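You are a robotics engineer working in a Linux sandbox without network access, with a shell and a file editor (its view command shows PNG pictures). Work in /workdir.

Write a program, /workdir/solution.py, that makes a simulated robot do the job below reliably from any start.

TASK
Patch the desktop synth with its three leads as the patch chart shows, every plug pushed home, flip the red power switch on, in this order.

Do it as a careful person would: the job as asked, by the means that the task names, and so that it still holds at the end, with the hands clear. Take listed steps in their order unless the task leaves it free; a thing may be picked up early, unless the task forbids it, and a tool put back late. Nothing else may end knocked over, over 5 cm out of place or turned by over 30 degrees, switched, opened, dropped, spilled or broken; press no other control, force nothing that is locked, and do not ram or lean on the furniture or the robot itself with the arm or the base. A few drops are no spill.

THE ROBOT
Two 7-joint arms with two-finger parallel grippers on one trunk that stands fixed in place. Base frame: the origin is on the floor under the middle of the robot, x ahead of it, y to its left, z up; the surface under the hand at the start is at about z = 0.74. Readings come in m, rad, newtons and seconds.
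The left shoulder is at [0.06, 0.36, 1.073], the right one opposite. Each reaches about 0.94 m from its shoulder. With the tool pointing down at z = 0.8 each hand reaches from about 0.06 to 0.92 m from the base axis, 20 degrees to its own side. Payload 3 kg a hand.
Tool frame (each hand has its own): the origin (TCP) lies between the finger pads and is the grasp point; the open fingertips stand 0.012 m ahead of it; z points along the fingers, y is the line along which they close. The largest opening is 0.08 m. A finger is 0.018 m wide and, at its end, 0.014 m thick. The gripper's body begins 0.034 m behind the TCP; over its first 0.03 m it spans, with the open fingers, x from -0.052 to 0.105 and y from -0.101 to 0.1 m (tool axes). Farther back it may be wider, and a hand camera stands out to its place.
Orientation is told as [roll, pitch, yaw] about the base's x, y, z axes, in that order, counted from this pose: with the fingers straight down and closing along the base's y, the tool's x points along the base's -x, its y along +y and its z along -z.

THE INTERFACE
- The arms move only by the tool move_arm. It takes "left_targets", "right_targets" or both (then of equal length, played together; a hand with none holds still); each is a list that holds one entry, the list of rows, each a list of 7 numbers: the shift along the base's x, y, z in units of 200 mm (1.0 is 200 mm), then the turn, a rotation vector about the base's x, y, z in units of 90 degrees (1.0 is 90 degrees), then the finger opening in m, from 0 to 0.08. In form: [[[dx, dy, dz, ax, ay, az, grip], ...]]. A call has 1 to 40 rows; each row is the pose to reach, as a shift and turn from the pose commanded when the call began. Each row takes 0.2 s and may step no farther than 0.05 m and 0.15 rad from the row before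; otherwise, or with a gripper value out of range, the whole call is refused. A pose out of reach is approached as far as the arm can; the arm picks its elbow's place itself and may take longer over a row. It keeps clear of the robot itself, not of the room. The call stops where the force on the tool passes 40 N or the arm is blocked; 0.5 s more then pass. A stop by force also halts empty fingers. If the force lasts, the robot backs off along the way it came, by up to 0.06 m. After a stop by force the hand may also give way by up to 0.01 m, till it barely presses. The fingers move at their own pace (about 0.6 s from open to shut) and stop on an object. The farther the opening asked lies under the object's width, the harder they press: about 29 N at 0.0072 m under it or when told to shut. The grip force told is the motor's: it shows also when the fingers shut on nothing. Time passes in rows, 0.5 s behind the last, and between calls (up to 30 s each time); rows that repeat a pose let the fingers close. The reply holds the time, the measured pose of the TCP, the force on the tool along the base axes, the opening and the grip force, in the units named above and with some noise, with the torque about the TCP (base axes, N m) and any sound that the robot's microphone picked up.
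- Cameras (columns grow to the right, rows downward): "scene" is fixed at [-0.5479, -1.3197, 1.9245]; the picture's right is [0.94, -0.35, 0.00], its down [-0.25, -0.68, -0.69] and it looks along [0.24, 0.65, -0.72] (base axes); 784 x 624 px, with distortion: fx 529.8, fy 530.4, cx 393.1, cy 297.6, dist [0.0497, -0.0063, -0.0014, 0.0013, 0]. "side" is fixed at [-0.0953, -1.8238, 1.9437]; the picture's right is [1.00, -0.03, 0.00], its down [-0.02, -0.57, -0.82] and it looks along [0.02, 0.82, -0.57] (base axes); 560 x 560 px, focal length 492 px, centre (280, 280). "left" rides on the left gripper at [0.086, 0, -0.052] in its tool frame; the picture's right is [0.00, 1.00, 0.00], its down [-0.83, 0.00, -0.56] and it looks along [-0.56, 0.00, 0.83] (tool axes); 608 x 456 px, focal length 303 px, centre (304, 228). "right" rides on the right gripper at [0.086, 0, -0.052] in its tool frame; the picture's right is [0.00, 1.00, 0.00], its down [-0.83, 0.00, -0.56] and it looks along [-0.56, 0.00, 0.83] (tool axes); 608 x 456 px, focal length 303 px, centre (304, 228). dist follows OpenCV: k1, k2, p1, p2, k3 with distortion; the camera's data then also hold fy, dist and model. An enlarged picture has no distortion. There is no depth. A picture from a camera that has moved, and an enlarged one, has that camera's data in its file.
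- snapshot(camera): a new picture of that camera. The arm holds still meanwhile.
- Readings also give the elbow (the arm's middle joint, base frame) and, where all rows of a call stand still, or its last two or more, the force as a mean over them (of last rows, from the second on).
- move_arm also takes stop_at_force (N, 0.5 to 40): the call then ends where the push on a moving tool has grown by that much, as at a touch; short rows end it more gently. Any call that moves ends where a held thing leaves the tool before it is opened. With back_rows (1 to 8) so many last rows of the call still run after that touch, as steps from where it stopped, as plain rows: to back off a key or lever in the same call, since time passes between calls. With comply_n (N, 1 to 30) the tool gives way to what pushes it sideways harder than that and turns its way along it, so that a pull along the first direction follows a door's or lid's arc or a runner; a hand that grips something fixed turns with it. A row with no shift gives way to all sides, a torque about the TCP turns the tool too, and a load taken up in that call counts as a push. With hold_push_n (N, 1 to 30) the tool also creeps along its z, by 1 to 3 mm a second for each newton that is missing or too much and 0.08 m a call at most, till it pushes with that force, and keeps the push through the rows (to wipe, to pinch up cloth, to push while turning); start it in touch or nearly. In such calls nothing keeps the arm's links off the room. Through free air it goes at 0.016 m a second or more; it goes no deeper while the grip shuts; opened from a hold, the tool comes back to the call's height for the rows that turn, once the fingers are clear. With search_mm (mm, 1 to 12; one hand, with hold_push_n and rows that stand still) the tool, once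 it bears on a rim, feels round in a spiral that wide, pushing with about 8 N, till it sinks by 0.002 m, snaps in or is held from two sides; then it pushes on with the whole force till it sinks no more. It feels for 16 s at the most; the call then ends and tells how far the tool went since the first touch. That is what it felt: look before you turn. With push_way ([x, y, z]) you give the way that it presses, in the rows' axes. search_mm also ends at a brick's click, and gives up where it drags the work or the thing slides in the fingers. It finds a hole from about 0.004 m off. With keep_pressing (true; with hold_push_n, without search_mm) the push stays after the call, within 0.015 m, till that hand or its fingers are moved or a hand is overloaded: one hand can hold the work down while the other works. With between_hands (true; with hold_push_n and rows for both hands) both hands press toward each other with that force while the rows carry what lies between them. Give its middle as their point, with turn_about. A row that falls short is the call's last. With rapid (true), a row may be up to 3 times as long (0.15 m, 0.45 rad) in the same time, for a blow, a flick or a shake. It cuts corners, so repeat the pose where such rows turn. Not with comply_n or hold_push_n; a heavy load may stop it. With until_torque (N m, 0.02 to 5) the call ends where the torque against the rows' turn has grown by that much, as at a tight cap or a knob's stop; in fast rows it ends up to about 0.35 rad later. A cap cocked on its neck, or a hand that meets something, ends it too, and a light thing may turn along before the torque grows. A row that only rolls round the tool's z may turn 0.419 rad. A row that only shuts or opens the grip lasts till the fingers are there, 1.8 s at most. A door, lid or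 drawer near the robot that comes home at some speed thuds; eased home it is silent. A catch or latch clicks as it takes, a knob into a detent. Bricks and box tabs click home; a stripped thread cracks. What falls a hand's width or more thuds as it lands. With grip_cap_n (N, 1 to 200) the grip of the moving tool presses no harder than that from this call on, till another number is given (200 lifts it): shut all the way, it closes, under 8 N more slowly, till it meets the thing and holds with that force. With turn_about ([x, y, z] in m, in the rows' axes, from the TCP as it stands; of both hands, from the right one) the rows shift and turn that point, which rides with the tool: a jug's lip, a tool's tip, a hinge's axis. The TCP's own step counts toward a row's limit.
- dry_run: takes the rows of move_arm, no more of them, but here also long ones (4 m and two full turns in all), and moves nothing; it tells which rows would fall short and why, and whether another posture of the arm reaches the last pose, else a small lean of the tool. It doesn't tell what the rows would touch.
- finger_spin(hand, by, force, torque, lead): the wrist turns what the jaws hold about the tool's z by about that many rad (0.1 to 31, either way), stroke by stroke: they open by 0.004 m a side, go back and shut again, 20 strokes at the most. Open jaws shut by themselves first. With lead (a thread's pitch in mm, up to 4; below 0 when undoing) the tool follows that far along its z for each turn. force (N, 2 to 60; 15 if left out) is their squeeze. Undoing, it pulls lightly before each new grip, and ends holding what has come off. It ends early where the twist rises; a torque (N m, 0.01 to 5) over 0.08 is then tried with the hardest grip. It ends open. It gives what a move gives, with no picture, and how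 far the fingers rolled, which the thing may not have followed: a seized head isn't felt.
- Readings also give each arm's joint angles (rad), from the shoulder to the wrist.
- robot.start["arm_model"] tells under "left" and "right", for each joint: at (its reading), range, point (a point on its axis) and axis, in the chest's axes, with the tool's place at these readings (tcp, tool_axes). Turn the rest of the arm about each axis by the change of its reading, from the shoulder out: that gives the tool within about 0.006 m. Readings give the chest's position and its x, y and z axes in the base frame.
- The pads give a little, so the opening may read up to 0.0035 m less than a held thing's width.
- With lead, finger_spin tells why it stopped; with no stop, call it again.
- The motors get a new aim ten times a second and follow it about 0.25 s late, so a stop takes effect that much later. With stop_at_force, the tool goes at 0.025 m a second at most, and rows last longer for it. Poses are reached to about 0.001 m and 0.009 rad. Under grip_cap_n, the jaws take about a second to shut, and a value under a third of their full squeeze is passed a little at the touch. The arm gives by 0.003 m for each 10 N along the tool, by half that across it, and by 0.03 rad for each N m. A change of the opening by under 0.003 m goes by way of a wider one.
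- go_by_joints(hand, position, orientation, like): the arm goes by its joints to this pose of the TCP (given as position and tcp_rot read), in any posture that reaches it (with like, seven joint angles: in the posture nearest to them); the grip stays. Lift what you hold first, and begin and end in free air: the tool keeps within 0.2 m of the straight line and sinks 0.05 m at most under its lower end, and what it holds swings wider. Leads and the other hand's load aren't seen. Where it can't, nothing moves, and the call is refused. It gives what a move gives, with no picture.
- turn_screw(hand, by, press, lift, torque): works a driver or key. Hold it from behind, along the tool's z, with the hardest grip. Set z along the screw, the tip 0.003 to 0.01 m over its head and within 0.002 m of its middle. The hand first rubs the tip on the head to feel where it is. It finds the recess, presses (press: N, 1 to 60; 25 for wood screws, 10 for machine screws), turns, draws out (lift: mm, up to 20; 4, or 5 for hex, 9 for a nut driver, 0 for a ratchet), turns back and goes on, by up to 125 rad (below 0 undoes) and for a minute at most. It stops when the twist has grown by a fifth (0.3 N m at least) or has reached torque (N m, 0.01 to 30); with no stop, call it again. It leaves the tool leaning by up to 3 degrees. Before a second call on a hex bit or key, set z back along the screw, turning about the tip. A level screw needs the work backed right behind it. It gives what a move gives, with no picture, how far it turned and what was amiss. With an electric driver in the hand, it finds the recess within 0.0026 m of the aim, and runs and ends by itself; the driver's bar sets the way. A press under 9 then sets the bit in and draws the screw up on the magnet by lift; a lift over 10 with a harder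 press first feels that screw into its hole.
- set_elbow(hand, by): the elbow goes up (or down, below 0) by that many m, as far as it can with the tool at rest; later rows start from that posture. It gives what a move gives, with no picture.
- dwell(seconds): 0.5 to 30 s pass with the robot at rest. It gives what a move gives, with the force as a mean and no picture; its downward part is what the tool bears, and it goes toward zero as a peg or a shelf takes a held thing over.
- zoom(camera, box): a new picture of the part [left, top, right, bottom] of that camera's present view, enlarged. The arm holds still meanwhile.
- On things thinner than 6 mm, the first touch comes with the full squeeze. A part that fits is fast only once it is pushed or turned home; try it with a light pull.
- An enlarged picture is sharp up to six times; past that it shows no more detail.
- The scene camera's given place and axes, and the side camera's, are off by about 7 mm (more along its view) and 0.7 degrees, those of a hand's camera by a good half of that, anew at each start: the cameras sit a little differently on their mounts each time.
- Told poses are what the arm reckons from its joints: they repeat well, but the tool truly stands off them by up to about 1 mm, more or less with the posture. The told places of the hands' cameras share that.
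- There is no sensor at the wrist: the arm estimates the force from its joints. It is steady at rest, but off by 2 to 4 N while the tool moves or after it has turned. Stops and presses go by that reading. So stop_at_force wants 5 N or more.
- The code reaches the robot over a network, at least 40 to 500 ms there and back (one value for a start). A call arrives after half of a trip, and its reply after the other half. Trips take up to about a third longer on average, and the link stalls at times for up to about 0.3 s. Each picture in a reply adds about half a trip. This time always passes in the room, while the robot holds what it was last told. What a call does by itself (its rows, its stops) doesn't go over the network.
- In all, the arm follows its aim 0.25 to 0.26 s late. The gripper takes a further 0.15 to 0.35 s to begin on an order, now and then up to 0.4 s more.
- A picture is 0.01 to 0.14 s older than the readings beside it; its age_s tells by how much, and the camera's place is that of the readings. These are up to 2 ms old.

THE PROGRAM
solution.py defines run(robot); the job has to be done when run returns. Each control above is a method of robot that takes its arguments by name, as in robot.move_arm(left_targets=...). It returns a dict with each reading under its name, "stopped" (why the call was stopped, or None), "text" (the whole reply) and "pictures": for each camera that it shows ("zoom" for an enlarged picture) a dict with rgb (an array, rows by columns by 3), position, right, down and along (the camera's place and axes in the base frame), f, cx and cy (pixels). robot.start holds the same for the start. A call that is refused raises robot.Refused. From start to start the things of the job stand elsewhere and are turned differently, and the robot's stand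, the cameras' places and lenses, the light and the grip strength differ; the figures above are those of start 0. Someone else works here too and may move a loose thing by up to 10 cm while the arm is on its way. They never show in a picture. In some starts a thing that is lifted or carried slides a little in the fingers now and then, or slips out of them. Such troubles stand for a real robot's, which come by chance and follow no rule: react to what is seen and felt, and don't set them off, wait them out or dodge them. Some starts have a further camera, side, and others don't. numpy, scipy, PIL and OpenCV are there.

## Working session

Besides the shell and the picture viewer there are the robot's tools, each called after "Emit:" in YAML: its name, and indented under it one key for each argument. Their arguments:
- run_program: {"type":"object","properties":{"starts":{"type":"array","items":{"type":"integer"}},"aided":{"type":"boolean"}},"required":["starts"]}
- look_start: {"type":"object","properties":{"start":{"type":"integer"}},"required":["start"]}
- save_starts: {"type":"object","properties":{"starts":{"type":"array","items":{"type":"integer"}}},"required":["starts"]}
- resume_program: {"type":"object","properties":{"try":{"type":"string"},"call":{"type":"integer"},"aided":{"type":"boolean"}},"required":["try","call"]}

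Start 0 reads:
t: 0.0
left_position: [0.4867, 0.2664, 1.2097]
left_tcp_rot: [0.002, 0.001, 0.0]
left_ft_force: [0.0, 0.0, 0.0]
left_torque: [0.0, 0.0, 0.0]
left_width: 0.0801
left_grasp_force: 0.0
left_joint angles: [0.08, -0.391, 0.112, 2.119, 0.042, 1.414, 0.178]
left_elbow: [0.0151, 0.354, 1.396]
right_position: [0.5725, -0.2291, 1.211]
right_tcp_rot: [-0.002, 0.0, 0.0]
right_ft_force: [0.0, 0.0, 0.0]
right_torque: [0.0, 0.0, 0.0]
right_width: 0.0801
right_grasp_force: 0.1
right_joint angles: [0.154, -0.106, 0.093, 1.833, 0.009, 1.415, 0.243]
right_elbow: [0.106, -0.3452, 1.3961]
chest position: [-0.0001, 0.0, 1.0731]
chest axes: [[1.0, 0.0, 0.0], [0.0, 1.0, 0.0], [0.0, 0.0, 1.0]]
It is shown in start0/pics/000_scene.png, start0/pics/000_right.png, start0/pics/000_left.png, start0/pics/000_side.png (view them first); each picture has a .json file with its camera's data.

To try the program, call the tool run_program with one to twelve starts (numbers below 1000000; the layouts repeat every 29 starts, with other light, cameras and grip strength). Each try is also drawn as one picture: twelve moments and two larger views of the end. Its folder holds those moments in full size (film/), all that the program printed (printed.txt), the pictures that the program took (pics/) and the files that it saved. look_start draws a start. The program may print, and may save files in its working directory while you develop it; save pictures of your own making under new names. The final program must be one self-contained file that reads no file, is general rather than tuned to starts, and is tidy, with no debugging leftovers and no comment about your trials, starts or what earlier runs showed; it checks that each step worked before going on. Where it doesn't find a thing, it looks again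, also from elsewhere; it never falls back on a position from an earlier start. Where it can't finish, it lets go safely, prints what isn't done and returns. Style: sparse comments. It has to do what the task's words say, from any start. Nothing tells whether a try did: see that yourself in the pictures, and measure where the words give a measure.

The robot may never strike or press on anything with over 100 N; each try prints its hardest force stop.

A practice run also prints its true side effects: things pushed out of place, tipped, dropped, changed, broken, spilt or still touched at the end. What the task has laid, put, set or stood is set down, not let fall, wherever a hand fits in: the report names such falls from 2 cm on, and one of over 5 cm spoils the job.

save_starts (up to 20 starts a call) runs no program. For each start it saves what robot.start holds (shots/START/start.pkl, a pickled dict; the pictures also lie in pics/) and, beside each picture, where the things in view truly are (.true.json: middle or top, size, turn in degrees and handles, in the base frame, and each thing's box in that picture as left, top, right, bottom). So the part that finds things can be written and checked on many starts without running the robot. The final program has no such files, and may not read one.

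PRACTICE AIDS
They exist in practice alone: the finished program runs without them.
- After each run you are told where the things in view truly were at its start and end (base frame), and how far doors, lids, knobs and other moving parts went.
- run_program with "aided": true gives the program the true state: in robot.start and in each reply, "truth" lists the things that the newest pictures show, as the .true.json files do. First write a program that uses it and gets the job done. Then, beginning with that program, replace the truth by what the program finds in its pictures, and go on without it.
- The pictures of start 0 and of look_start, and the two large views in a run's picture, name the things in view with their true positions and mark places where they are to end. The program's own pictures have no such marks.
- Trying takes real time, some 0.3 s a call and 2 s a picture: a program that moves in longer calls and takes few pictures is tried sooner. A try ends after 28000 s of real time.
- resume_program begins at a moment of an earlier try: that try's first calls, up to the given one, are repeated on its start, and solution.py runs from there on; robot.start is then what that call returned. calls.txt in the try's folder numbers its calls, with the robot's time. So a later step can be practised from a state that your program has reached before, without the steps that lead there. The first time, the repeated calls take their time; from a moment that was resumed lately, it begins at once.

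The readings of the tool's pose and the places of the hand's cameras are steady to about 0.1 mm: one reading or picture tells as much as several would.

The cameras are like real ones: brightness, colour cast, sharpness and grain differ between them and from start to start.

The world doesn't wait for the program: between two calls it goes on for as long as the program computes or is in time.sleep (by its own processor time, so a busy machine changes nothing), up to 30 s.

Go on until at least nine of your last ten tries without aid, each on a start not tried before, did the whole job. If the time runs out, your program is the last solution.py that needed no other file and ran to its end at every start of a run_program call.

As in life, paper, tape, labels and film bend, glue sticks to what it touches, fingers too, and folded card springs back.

```bash
cd /workdir; ls -laR . | head -50; cat start0/pics/*.json; nproc; free -g
```

```text
.:
total 16
drwxr-xr-x  4 agent agent 4096 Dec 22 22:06 .
drwxr-xr-x 22 root  root  4096 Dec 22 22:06 ..
drwxr-xr-x  2 agent agent 4096 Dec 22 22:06 pics
drwxr-xr-x  3 agent agent 4096 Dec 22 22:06 start0

./pics:
total 8
drwxr-xr-x 2 agent agent 4096 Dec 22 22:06 .
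drwxr-xr-x 4 agent agent 4096 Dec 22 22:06 ..

./start0:
total 12
drwxr-xr-x 3 agent agent 4096 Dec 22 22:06 .
drwxr-xr-x 4 agent agent 4096 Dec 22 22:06 ..
drwxr-xr-x 2 agent agent 4096 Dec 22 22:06 pics

./start0/pics:
total 2068
drwxr-xr-x 2 agent agent   4096 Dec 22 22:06 .
drwxr-xr-x 3 agent agent   4096 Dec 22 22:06 ..
-rw-r--r-- 1 agent agent    194 Jan  1  1970 000_left.json
-rw-r--r-- 1 agent agent 444935 Jan  1  1970 000_left.png
-rw-r--r-- 1 agent agent    197 Jan  1  1970 000_right.json
-rw-r--r-- 1 agent agent 385690 Jan  1  1970 000_right.png
-rw-r--r-- 1 agent agent    278 Jan  1  1970 000_scene.json
-rw-r--r-- 1 agent agent 752754 Jan  1  1970 000_scene.png
-rw-r--r-- 1 agent agent    199 Jan  1  1970 000_side.json
-rw-r--r-- 1 agent agent 501184 Jan  1  1970 000_side.png
{"position": [0.4002, 0.2673, 1.2614], "right": [0.0006, 1.0, 0.002], "down": [0.8273, -0.0016, 0.5618], "along": [0.5618, 0.0013, -0.8273], "f": 303.0, "cx": 304.0, "cy": 228.0, "age_s": 0.135}{"position": [0.4853, -0.2285, 1.2628], "right": [0.0005, 1.0, -0.0017], "down": [0.8259, 0.0005, 0.5638], "along": [0.5638, -0.0017, -0.8259], "f": 303.0, "cx": 304.0, "cy": 228.0, "age_s": 0.111}{"position": [-0.5479, -1.3197, 1.9245], "right": [0.9377, -0.3475, 0.0], "down": [-0.2512, -0.6777, -0.6911], "along": [0.2402, 0.648, -0.7228], "f": 529.8, "cx": 393.1, "cy": 297.6, "fy": 530.4, "dist": [0.0497, -0.0063, -0.0014, 0.0013, 0], "model": "radial", "age_s": 0.108}{"position": [-0.0953, -1.8238, 1.9437], "right": [0.9996, -0.0293, 0.0], "down": [-0.0168, -0.5724, -0.8198], "along": [0.024, 0.8194, -0.5727], "f": 492.2, "cx": 280.0, "cy": 280.0, "age_s": 0.122}2
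               total        used        free      shared  buff/cache   available
Mem:               3           0           3           0           0           3
Swap:              0           0           0
```

View /workdir/start0/pics/000_scene.png

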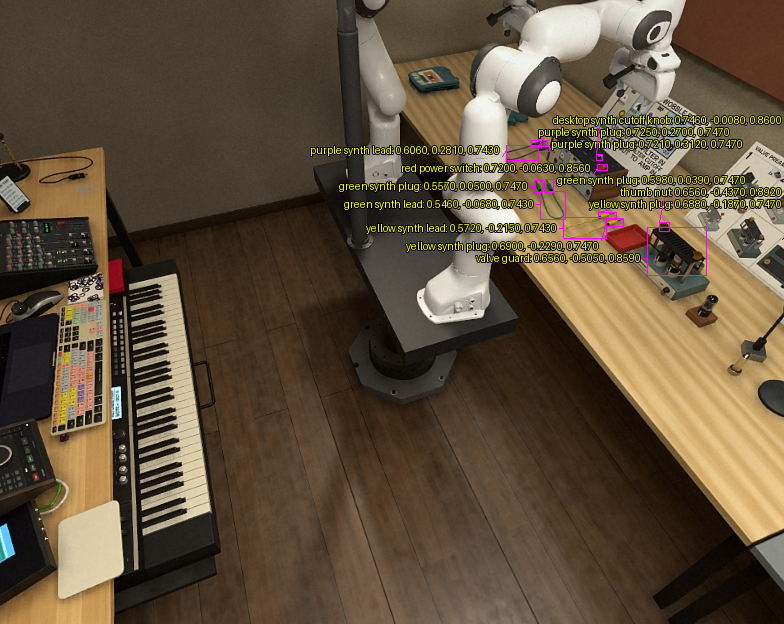

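View /workdir/start0/pics/000_right.png

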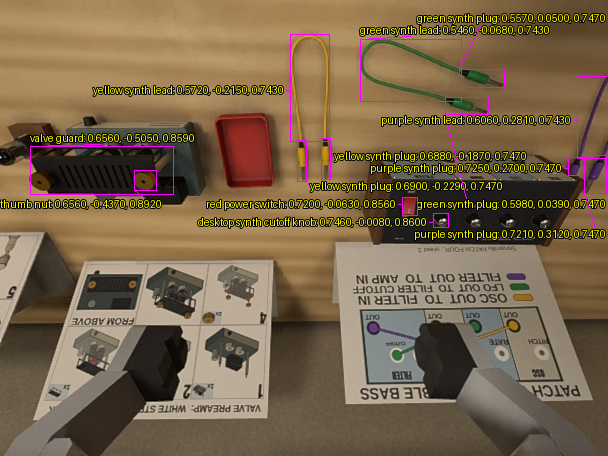

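View /workdir/start0/pics/000_left.png

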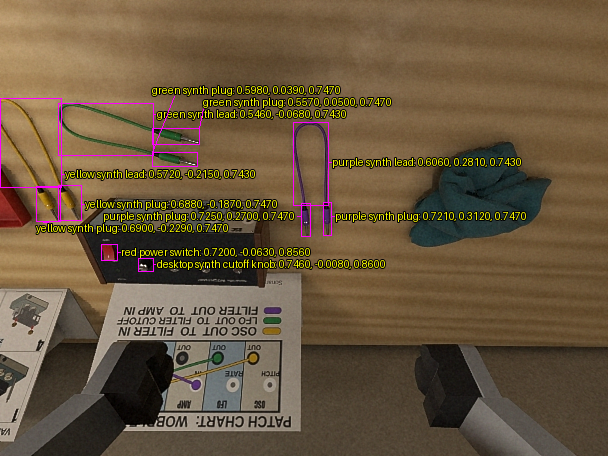

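View /workdir/start0/pics/000_side.png

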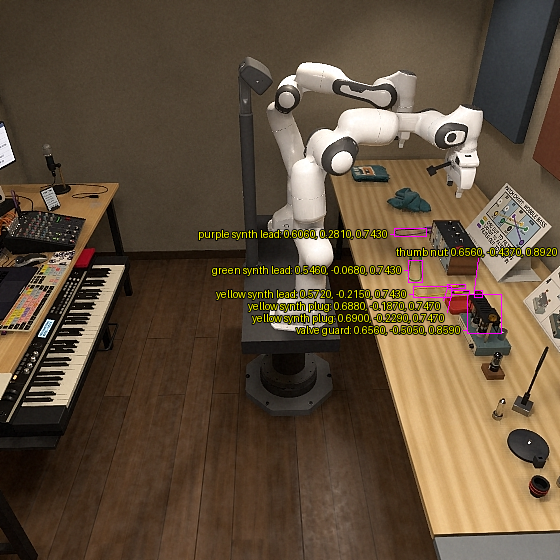

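Emit:
save_starts:
  starts: [0,1,2,3,4,5,6,7,8,9,10,11,12,13,14]

```text
shots/0: start.pkl, pics/000_scene.true.json, pics/000_right.true.json, pics/000_left.true.json, pics/000_side.true.json
shots/1: start.pkl, pics/000_scene.true.json, pics/000_right.true.json, pics/000_left.true.json, pics/000_side.true.json
shots/2: start.pkl, pics/000_scene.true.json, pics/000_right.true.json, pics/000_left.true.json, pics/000_side.true.json
shots/3: start.pkl, pics/000_scene.true.json, pics/000_right.true.json, pics/000_left.true.json, pics/000_side.true.json
shots/4: start.pkl, pics/000_scene.true.json, pics/000_right.true.json, pics/000_left.true.json, pics/000_side.true.json
shots/5: start.pkl, pics/000_scene.true.json, pics/000_right.true.json, pics/000_left.true.json, pics/000_side.true.json
shots/6: start.pkl, pics/000_scene.true.json, pics/000_right.true.json, pics/000_left.true.json, pics/000_side.true.json
shots/7: start.pkl, pics/000_scene.true.json, pics/000_right.true.json, pics/000_left.true.json, pics/000_side.true.json
shots/8: start.pkl, pics/000_scene.true.json, pics/000_right.true.json, pics/000_left.true.json, pics/000_side.true.json
shots/9: start.pkl, pics/000_scene.true.json, pics/000_right.true.json, pics/000_left.true.json, pics/000_side.true.json
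shots/10: start.pkl, pics/000_scene.true.json, pics/000_right.true.json, pics/000_left.true.json, pics/000_side.true.json
shots/11: start.pkl, pics/000_scene.true.json, pics/000_right.true.json, pics/000_left.true.json, pics/000_side.true.json
shots/12: start.pkl, pics/000_scene.true.json, pics/000_right.true.json, pics/000_left.true.json, pics/000_side.true.json
shots/13: start.pkl, pics/000_scene.true.json, pics/000_right.true.json, pics/000_left.true.json, pics/000_side.true.json
shots/14: start.pkl, pics/000_scene.true.json, pics/000_right.true.json, pics/000_left.true.json, pics/000_side.true.json
```

```bash
cd /workdir; ls shots/1 shots/1/pics; cat shots/0/pics/000_right.true.json; echo; cat shots/0/pics/000_scene.true.json; echo; python3 -c "
import pickle,numpy as np
d=pickle.load(open('shots/0/start.pkl','rb'))
for k,v in d.items():
    if k=='pictures':
        for c,p in v.items(): print(c,{a:(b.shape if a=='rgb' else b) for a,b in p.items()})
    else: print(k,repr(v))
"; python3 -c "
import cv2,scipy,numpy,PIL,sys;print(cv2.__version__,scipy.__version__,numpy.__version__,PIL.__version__,sys.version)"; pip list 2>/dev/null; fc-list | head
```

```text
shots/1:
pics
start.pkl

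shots/1/pics:
000_left.json
000_left.png
000_left.true.json
000_right.json
000_right.png
000_right.true.json
000_scene.json
000_scene.png
000_scene.true.json
000_side.json
000_side.png
000_side.true.json
{"time_s": 0.0, "things": [{"name": "yellow synth lead", "centre": [0.572, -0.215, 0.743], "corners": [[0.506, -0.202, 0.742], [0.508, -0.235, 0.742], [0.654, -0.231, 0.747], [0.652, -0.189, 0.747]], "top_z": 0.747, "box": [290, 34, 329, 141]}, {"name": "yellow synth plug", "centre": [0.688, -0.187, 0.747], "size": [0.014, 0.013, 0.076], "yaw": -87.0, "tilt": 90, "foot_top_z": [0.74, 0.753], "box": [321, 138, 330, 179]}, {"name": "yellow synth plug", "centre": [0.69, -0.229, 0.747], "size": [0.014, 0.013, 0.076], "yaw": -87.0, "tilt": 90, "foot_top_z": [0.74, 0.753], "box": [297, 140, 306, 181]}, {"name": "green synth lead", "centre": [0.546, -0.068, 0.743], "corners": [[0.512, -0.126, 0.742], [0.544, -0.135, 0.742], [0.588, 0.004, 0.747], [0.548, 0.016, 0.747]], "top_z": 0.747, "box": [360, 39, 461, 101]}, {"name": "green synth plug", "centre": [0.557, 0.05, 0.747], "size": [0.014, 0.013, 0.076], "yaw": -16.0, "tilt": 90, "foot_top_z": [0.74, 0.753], "box": [459, 69, 504, 87]}, {"name": "green synth plug", "centre": [0.598, 0.039, 0.747], "size": [0.014, 0.013, 0.076], "yaw": -16.0, "tilt": 90, "foot_top_z": [0.74, 0.753], "box": [445, 97, 488, 114]}, {"name": "purple synth lead", "centre": [0.606, 0.281, 0.743], "corners": [[0.54, 0.291, 0.742], [0.543, 0.258, 0.742], [0.689, 0.267, 0.747], [0.685, 0.309, 0.747]], "top_z": 0.747, "box": [577, 76, 608, 158]}, {"name": "purple synth plug", "centre": [0.721, 0.312, 0.747], "size": [0.014, 0.013, 0.076], "yaw": -85.0, "tilt": 90, "foot_top_z": [0.74, 0.753], "box": [584, 155, 606, 193]}, {"name": "purple synth plug", "centre":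 [0.725, 0.27, 0.747], "size": [0.014, 0.013, 0.076], "yaw": -85.0, "tilt": 90, "foot_top_z": [0.74, 0.753], "box": [568, 157, 581, 175]}, {"name": "red power switch", "centre": [0.72, -0.063, 0.856], "handles": [[0.729, -0.064, 0.861]], "moves": "turns", "axis": [0.02, 1.0, 0.0], "pivot": [0.72, -0.063, 0.854], "now": -14.0, "shut_open": [-14.0, 14.0], "box": [402, 197, 417, 215]}, {"name": "thumb nut", "centre": [0.656, -0.437, 0.892], "size": [0.025, 0.024, 0.016], "yaw": -90.0, "tilt": 0, "foot_top_z": [0.884, 0.9], "box": [134, 170, 156, 190]}, {"name": "valve guard", "centre": [0.656, -0.505, 0.859], "size": [0.16, 0.052, 0.049], "yaw": -90.0, "tilt": 0, "foot_top_z": [0.835, 0.884], "box": [30, 146, 173, 194]}, {"name": "desktop synth cutoff knob", "centre": [0.746, -0.008, 0.86], "handles": [[0.746, -0.008, 0.862]], "moves": "turns", "axis": [0.0, 0.0, -1.0], "pivot": [0.746, -0.008, 0.852], "now": 75.0, "shut_open": [-140.0, 140.0], "box": [433, 213, 448, 227]}]}
{"time_s": 0.0, "things": [{"name": "yellow synth lead", "centre": [0.572, -0.215, 0.743], "corners": [[0.506, -0.202, 0.742], [0.508, -0.235, 0.742], [0.654, -0.231, 0.747], [0.652, -0.189, 0.747]], "top_z": 0.747, "box": [563, 217, 606, 238]}, {"name": "yellow synth plug", "centre": [0.688, -0.187, 0.747], "size": [0.014, 0.013, 0.076], "yaw": -87.0, "tilt": 90, "foot_top_z": [0.74, 0.753], "box": [598, 212, 616, 219]}, {"name": "yellow synth plug", "centre": [0.69, -0.229, 0.747], "size": [0.014, 0.013, 0.076], "yaw": -87.0, "tilt": 90, "foot_top_z": [0.74, 0.753], "box": [605, 218, 623, 226]}, {"name": "green synth lead", "centre": [0.546, -0.068, 0.743], "corners": [[0.512, -0.126, 0.742], [0.544, -0.135, 0.742], [0.588, 0.004, 0.747], [0.548, 0.016, 0.747]], "top_z": 0.747, "box": [540, 191, 565,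 219]}, {"name": "green synth plug", "centre": [0.557, 0.05, 0.747], "size": [0.014, 0.013, 0.076], "yaw": -16.0, "tilt": 90, "foot_top_z": [0.74, 0.753], "box": [534, 180, 542, 192]}, {"name": "green synth plug", "centre": [0.598, 0.039, 0.747], "size": [0.014, 0.013, 0.076], "yaw": -16.0, "tilt": 90, "foot_top_z": [0.74, 0.753], "box": [545, 179, 553, 192]}, {"name": "purple synth lead", "centre": [0.606, 0.281, 0.743], "corners": [[0.54, 0.291, 0.742], [0.543, 0.258, 0.742], [0.689, 0.267, 0.747], [0.685, 0.309, 0.747]], "top_z": 0.747, "box": [506, 145, 538, 160]}, {"name": "purple synth plug", "centre": [0.721, 0.312, 0.747], "size": [0.014, 0.013, 0.076], "yaw": -85.0, "tilt": 90, "foot_top_z": [0.74, 0.753], "box": [531, 140, 547, 146]}, {"name": "purple synth plug", "centre": [0.725, 0.27, 0.747], "size": [0.014, 0.013, 0.076], "yaw": -85.0, "tilt": 90, "foot_top_z": [0.74, 0.753], "box": [538, 146, 549, 151]}, {"name": "red power switch", "centre": [0.72, -0.063, 0.856], "handles": [[0.729, -0.064, 0.861]], "moves": "turns", "axis": [0.02, 1.0, 0.0], "pivot": [0.72, -0.063, 0.854], "now": -14.0, "shut_open": [-14.0, 14.0], "box": [597, 164, 607, 170]}, {"name": "thumb nut", "centre": [0.656, -0.437, 0.892], "size": [0.025, 0.024, 0.016], "yaw": -90.0, "tilt": 0, "foot_top_z": [0.884, 0.9], "box": [659, 222, 669, 231]}, {"name": "valve guard", "centre": [0.656, -0.505, 0.859], "size": [0.16, 0.052, 0.049], "yaw": -90.0, "tilt": 0, "foot_top_z": [0.835, 0.884], "box": [647, 227, 706, 275]}, {"name": "desktop synth cutoff knob", "centre": [0.746, -0.008, 0.86], "handles": [[0.746, -0.008, 0.862]], "moves": "turns", "axis": [0.0, 0.0, -1.0], "pivot": [0.746, -0.008, 0.852], "now": 75.0, "shut_open": [-140.0, 140.0], "box": [596, 154, 602, 160]}]}
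stopped None
text 't: 0.0\nleft_position: [0.4867, 0.2664, 1.2097]\nleft_tcp_rot: [0.002, 0.001, 0.0]\nleft_ft_force: [0.0, 0.0, 0.0]\nleft_torque: [0.0, 0.0, 0.0]\nleft_width: 0.0801\nleft_grasp_force: 0.0\nleft_joint angles: [0.08, -0.391, 0.112, 2.119, 0.042, 1.414, 0.178]\nleft_elbow: [0.0151, 0.354, 1.396]\nright_position: [0.5725, -0.2291, 1.211]\nright_tcp_rot: [-0.002, 0.0, 0.0]\nright_ft_force: [0.0, 0.0, 0.0]\nright_torque: [0.0, 0.0, 0.0]\nright_width: 0.0801\nright_grasp_force: 0.1\nright_joint angles: [0.154, -0.106, 0.093, 1.833, 0.009, 1.415, 0.243]\nright_elbow: [0.106, -0.3452, 1.3961]\nchest position: [-0.0001, 0.0, 1.0731]\nchest axes: [[1.0, 0.0, 0.0], [0.0, 1.0, 0.0], [0.0, 0.0, 1.0]]'
t 0.0
left_position [0.4867, 0.2664, 1.2097]
left_tcp_rot [0.002, 0.001, 0.0]
left_ft_force [0.0, 0.0, 0.0]
left_torque [0.0, 0.0, 0.0]
left_width 0.0801
left_grasp_force 0.0
left_joint angles [0.08, -0.391, 0.112, 2.119, 0.042, 1.414, 0.178]
left_elbow [0.0151, 0.354, 1.396]
right_position [0.5725, -0.2291, 1.211]
right_tcp_rot [-0.002, 0.0, 0.0]
right_ft_force [0.0, 0.0, 0.0]
right_torque [0.0, 0.0, 0.0]
right_width 0.0801
right_grasp_force 0.1
right_joint angles [0.154, -0.106, 0.093, 1.833, 0.009, 1.415, 0.243]
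right_elbow [0.106, -0.3452, 1.3961]
chest position [-0.0001, 0.0, 1.0731]
chest axes [[1.0, 0.0, 0.0], [0.0, 1.0, 0.0], [0.0, 0.0, 1.0]]
scene {'position': array([-0.5479, -1.3197,  1.9245]), 'right': array([ 0.9377, -0.3475,  0.    ]), 'down': array([-0.2512, -0.6777, -0.6911]), 'along': array([ 0.2402,  0.648 , -0.7228]), 'f': 529.8, 'cx': 393.1, 'cy': 297.6, 'fy': 530.4, 'dist': array([ 0.0497, -0.0063, -0.0014,  0.0013,  0.    ]), 'model': 'radial', 'age_s': 0.108, 'rgb': (624, 784, 3)}
right {'position': array([ 0.4853, -0.2285,  1.2628]), 'right': array([ 5.0e-04,  1.0e+00, -1.7e-03]), 'down': array([8.259e-01, 5.000e-04, 5.638e-01]), 'along': array([ 0.5638, -0.0017, -0.8259]), 'f': 303.0, 'cx': 304.0, 'cy': 228.0, 'age_s': 0.111, 'rgb': (456, 608, 3)}
left {'position': array([0.4002, 0.2673, 1.2614]), 'right': array([6.e-04, 1.e+00, 2.e-03]), 'down': array([ 0.8273, -0.0016,  0.5618]), 'along': array([ 0.5618,  0.0013, -0.8273]), 'f': 303.0, 'cx': 304.0, 'cy': 228.0, 'age_s': 0.135, 'rgb': (456, 608, 3)}
side {'position': array([-0.0953, -1.8238,  1.9437]), 'right': array([ 0.9996, -0.0293,  0.    ]), 'down': array([-0.0168, -0.5724, -0.8198]), 'along': array([ 0.024 ,  0.8194, -0.5727]), 'f': 492.2, 'cx': 280.0, 'cy': 280.0, 'age_s': 0.122, 'rgb': (560, 560, 3)}
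arm_model {'left': {'at': [0.08046, -0.39026, 0.1124, 2.11813, 0.04119, 1.41389, 0.17767], 'range': [[-2.86234, 2.86234], [-1.72788, 1.72788], [-2.86234, 2.86234], [0.10472, 3.03687], [-2.86234, 2.86234], [-0.57596, 3.12414], [-3.64774, 2.07694]], 'point': [[0.06, 0.36, 0.0], [0.06, 0.36, 0.0], [-0.0598, 0.3697, 0.2922], [0.015, 0.3544, 0.3234], [0.4004, 0.2816, 0.3439], [0.4004, 0.2816, 0.3439], [0.4868, 0.2662, 0.2367]], 'axis': [[0.0, 0.0, -1.0], [0.0804, 0.9968, 0.0], [0.3792, -0.0306, -0.9248], [0.1832, 0.9821, 0.0427], [-0.9718, 0.1744, 0.1585], [0.177, 0.9842, 0.002], [0.0019, -0.0024, 1.0]], 'slides': [False, False, False, False, False, False, False], 'tcp': [0.4866, 0.2665, 0.1367], 'tool_axes': [[-1.0, 0.0002, 0.0019], [0.0002, 1.0, 0.0024], [-0.0019, 0.0024, -1.0]]}, 'right': {'at': [0.15324, -0.10629, 0.0918, 1.83207, 0.00855, 1.41494, 0.2433], 'range': [[-2.86234, 2.86234], [-1.72788, 1.72788], [-2.86234, 2.86234], [0.10472, 3.03687], [-2.86234, 2.86234], [-0.57596, 3.12414], [-3.64774, 2.07694]], 'point': [[0.06, -0.36, 0.0], [0.06, -0.36, 0.0], [0.0269, -0.3651, 0.3142], [0.1065, -0.3452, 0.3229], [0.4869, -0.25, 0.345], [0.4869, -0.25, 0.345], [0.5724, -0.2289, 0.238]], 'axis': [[0.0, 0.0, 1.0], [-0.1527, 0.9883, 0.0], [-0.1048, -0.0162, 0.9944], [-0.2422, 0.9702, -0.0097], [0.9589, 0.2378, -0.1548], [-0.2409, 0.9705, -0.0013], [0.0008, -0.0012, -1.0]], 'slides': [False, False, False, False, False, False, False], 'tcp': [0.5724, -0.229, 0.138], 'tool_axes': [[-1.0, 0.0, -0.0008], [0.0, 1.0, -0.0012], [0.0008, -0.0012, -1.0]]}}
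4.12.0 1.16.1 2.3.5 12.3.0 3.13.15 (main, Aug  5 2026, 12:25:43) [GCC 15.3.0]bash: fc-list: command not found
```

```bash
cd /workdir; mkdir -p v; cat > mont.py <<'E'
import pickle,numpy as np,cv2,sys
for g,ss in enumerate([range(0,5),range(5,10),range(10,15)]):
    rows=[]
    for s in ss:
        d=pickle.load(open(f'shots/{s}/start.pkl','rb'))
        P=d['pictures']
        im=np.hstack([P['left']['rgb'][::-1,::-1],P['right']['rgb'][::-1,::-1]]).copy()
        cv2.putText(im,str(s),(5,30),0,1,(255,255,0),2)
        rows.append(im[:380])
        print(s,list(P),d['left_position'],d['right_position'],d['chest position'],P['scene']['position'],P['left']['f'],P['left']['rgb'].shape)
    cv2.imwrite(f'v/m{g}.png',np.vstack(rows)[:,:,::-1])
E
python3 mont.py
```

```text
0 ['scene', 'right', 'left', 'side'] [0.4867, 0.2664, 1.2097] [0.5725, -0.2291, 1.211] [-0.0001, 0.0, 1.0731] [-0.5479 -1.3197  1.9245] 303.0 (456, 608, 3)
1 ['scene', 'right', 'left', 'side'] [0.5356, 0.1871, 1.1113] [0.4852, -0.2483, 1.1587] [-0.0, 0.0001, 1.0728] [-0.3235 -1.6348  1.7155] 303.0 (456, 608, 3)
2 ['scene', 'right', 'left', 'side'] [0.5653, 0.1903, 1.1347] [0.5749, -0.2779, 1.2144] [-0.0001, 0.0001, 1.0731] [-0.0753 -0.0067  1.5146] 303.0 (456, 608, 3)
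3 ['scene', 'right', 'left', 'side'] [0.5235, 0.225, 1.1646] [0.5779, -0.2316, 1.1937] [0.0001, -0.0001, 1.0729] [0.068 1.11  1.788] 303.0 (456, 608, 3)
4 ['scene', 'right', 'left', 'side'] [0.636, 0.2361, 1.1167] [0.5938, -0.323, 1.1905] [-0.0002, -0.0001, 1.0731] [-0.6522 -1.4692  1.7194] 303.0 (456, 608, 3)
5 ['scene', 'right', 'left', 'side'] [0.5147, 0.1542, 1.1845] [0.5282, -0.2304, 1.1538] [-0.0, 0.0, 1.0728] [-0.448  -1.6408  1.6789] 303.0 (456, 608, 3)
6 ['scene', 'right', 'left', 'side'] [0.5068, 0.1537, 1.181] [0.5102, -0.2373, 1.1359] [0.0001, 0.0001, 1.0732] [-0.29   -1.3515  2.0526] 303.0 (456, 608, 3)
7 ['scene', 'right', 'left', 'side'] [0.5318, 0.2486, 1.1955] [0.5351, -0.2311, 1.18] [0.0, -0.0001, 1.073] [-0.0596 -1.4512  1.8377] 303.0 (456, 608, 3)
8 ['scene', 'right', 'left', 'side'] [0.531, 0.2312, 1.1268] [0.6153, -0.2495, 1.216] [-0.0, 0.0002, 1.073] [-0.3402 -1.3116  2.0872] 303.0 (456, 608, 3)
9 ['scene', 'right', 'left', 'side'] [0.5313, 0.2096, 1.1616] [0.553, -0.237, 1.2076] [-0.0002, -0.0, 1.0731] [0.071  1.0481 1.7568] 303.0 (456, 608, 3)
10 ['scene', 'right', 'left', 'side'] [0.5539, 0.2549, 1.2097] [0.4827, -0.2469, 1.2172] [0.0, -0.0, 1.0729] [-0.4797 -1.4842  1.8115] 303.0 (456, 608, 3)
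11 ['scene', 'right', 'left', 'side'] [0.5726, 0.2184, 1.1749] [0.5215, -0.2627, 1.1089] [0.0, 0.0002, 1.0731] [-0.6859 -2.1015  2.2245] 303.0 (456, 608, 3)
12 ['scene', 'right', 'left', 'side'] [0.5001, 0.1749, 1.1452] [0.5561, -0.2644, 1.1402] [-0.0001, 0.0, 1.0729] [-0.2883 -1.5429  1.7943] 303.0 (456, 608, 3)
13 ['scene', 'right', 'left', 'side'] [0.5361, 0.3027, 1.1284] [0.5301, -0.1213, 1.1887] [0.0, 0.0001, 1.0732] [-0.0762  0.0103  1.5135] 303.0 (456, 608, 3)
14 ['scene', 'right', 'left', 'side'] [0.6744, 0.154, 1.1513] [0.577, -0.2865, 1.1496] [0.0002, 0.0, 1.073] [-0.3504 -1.6209  1.767 ] 303.0 (456, 608, 3)
```

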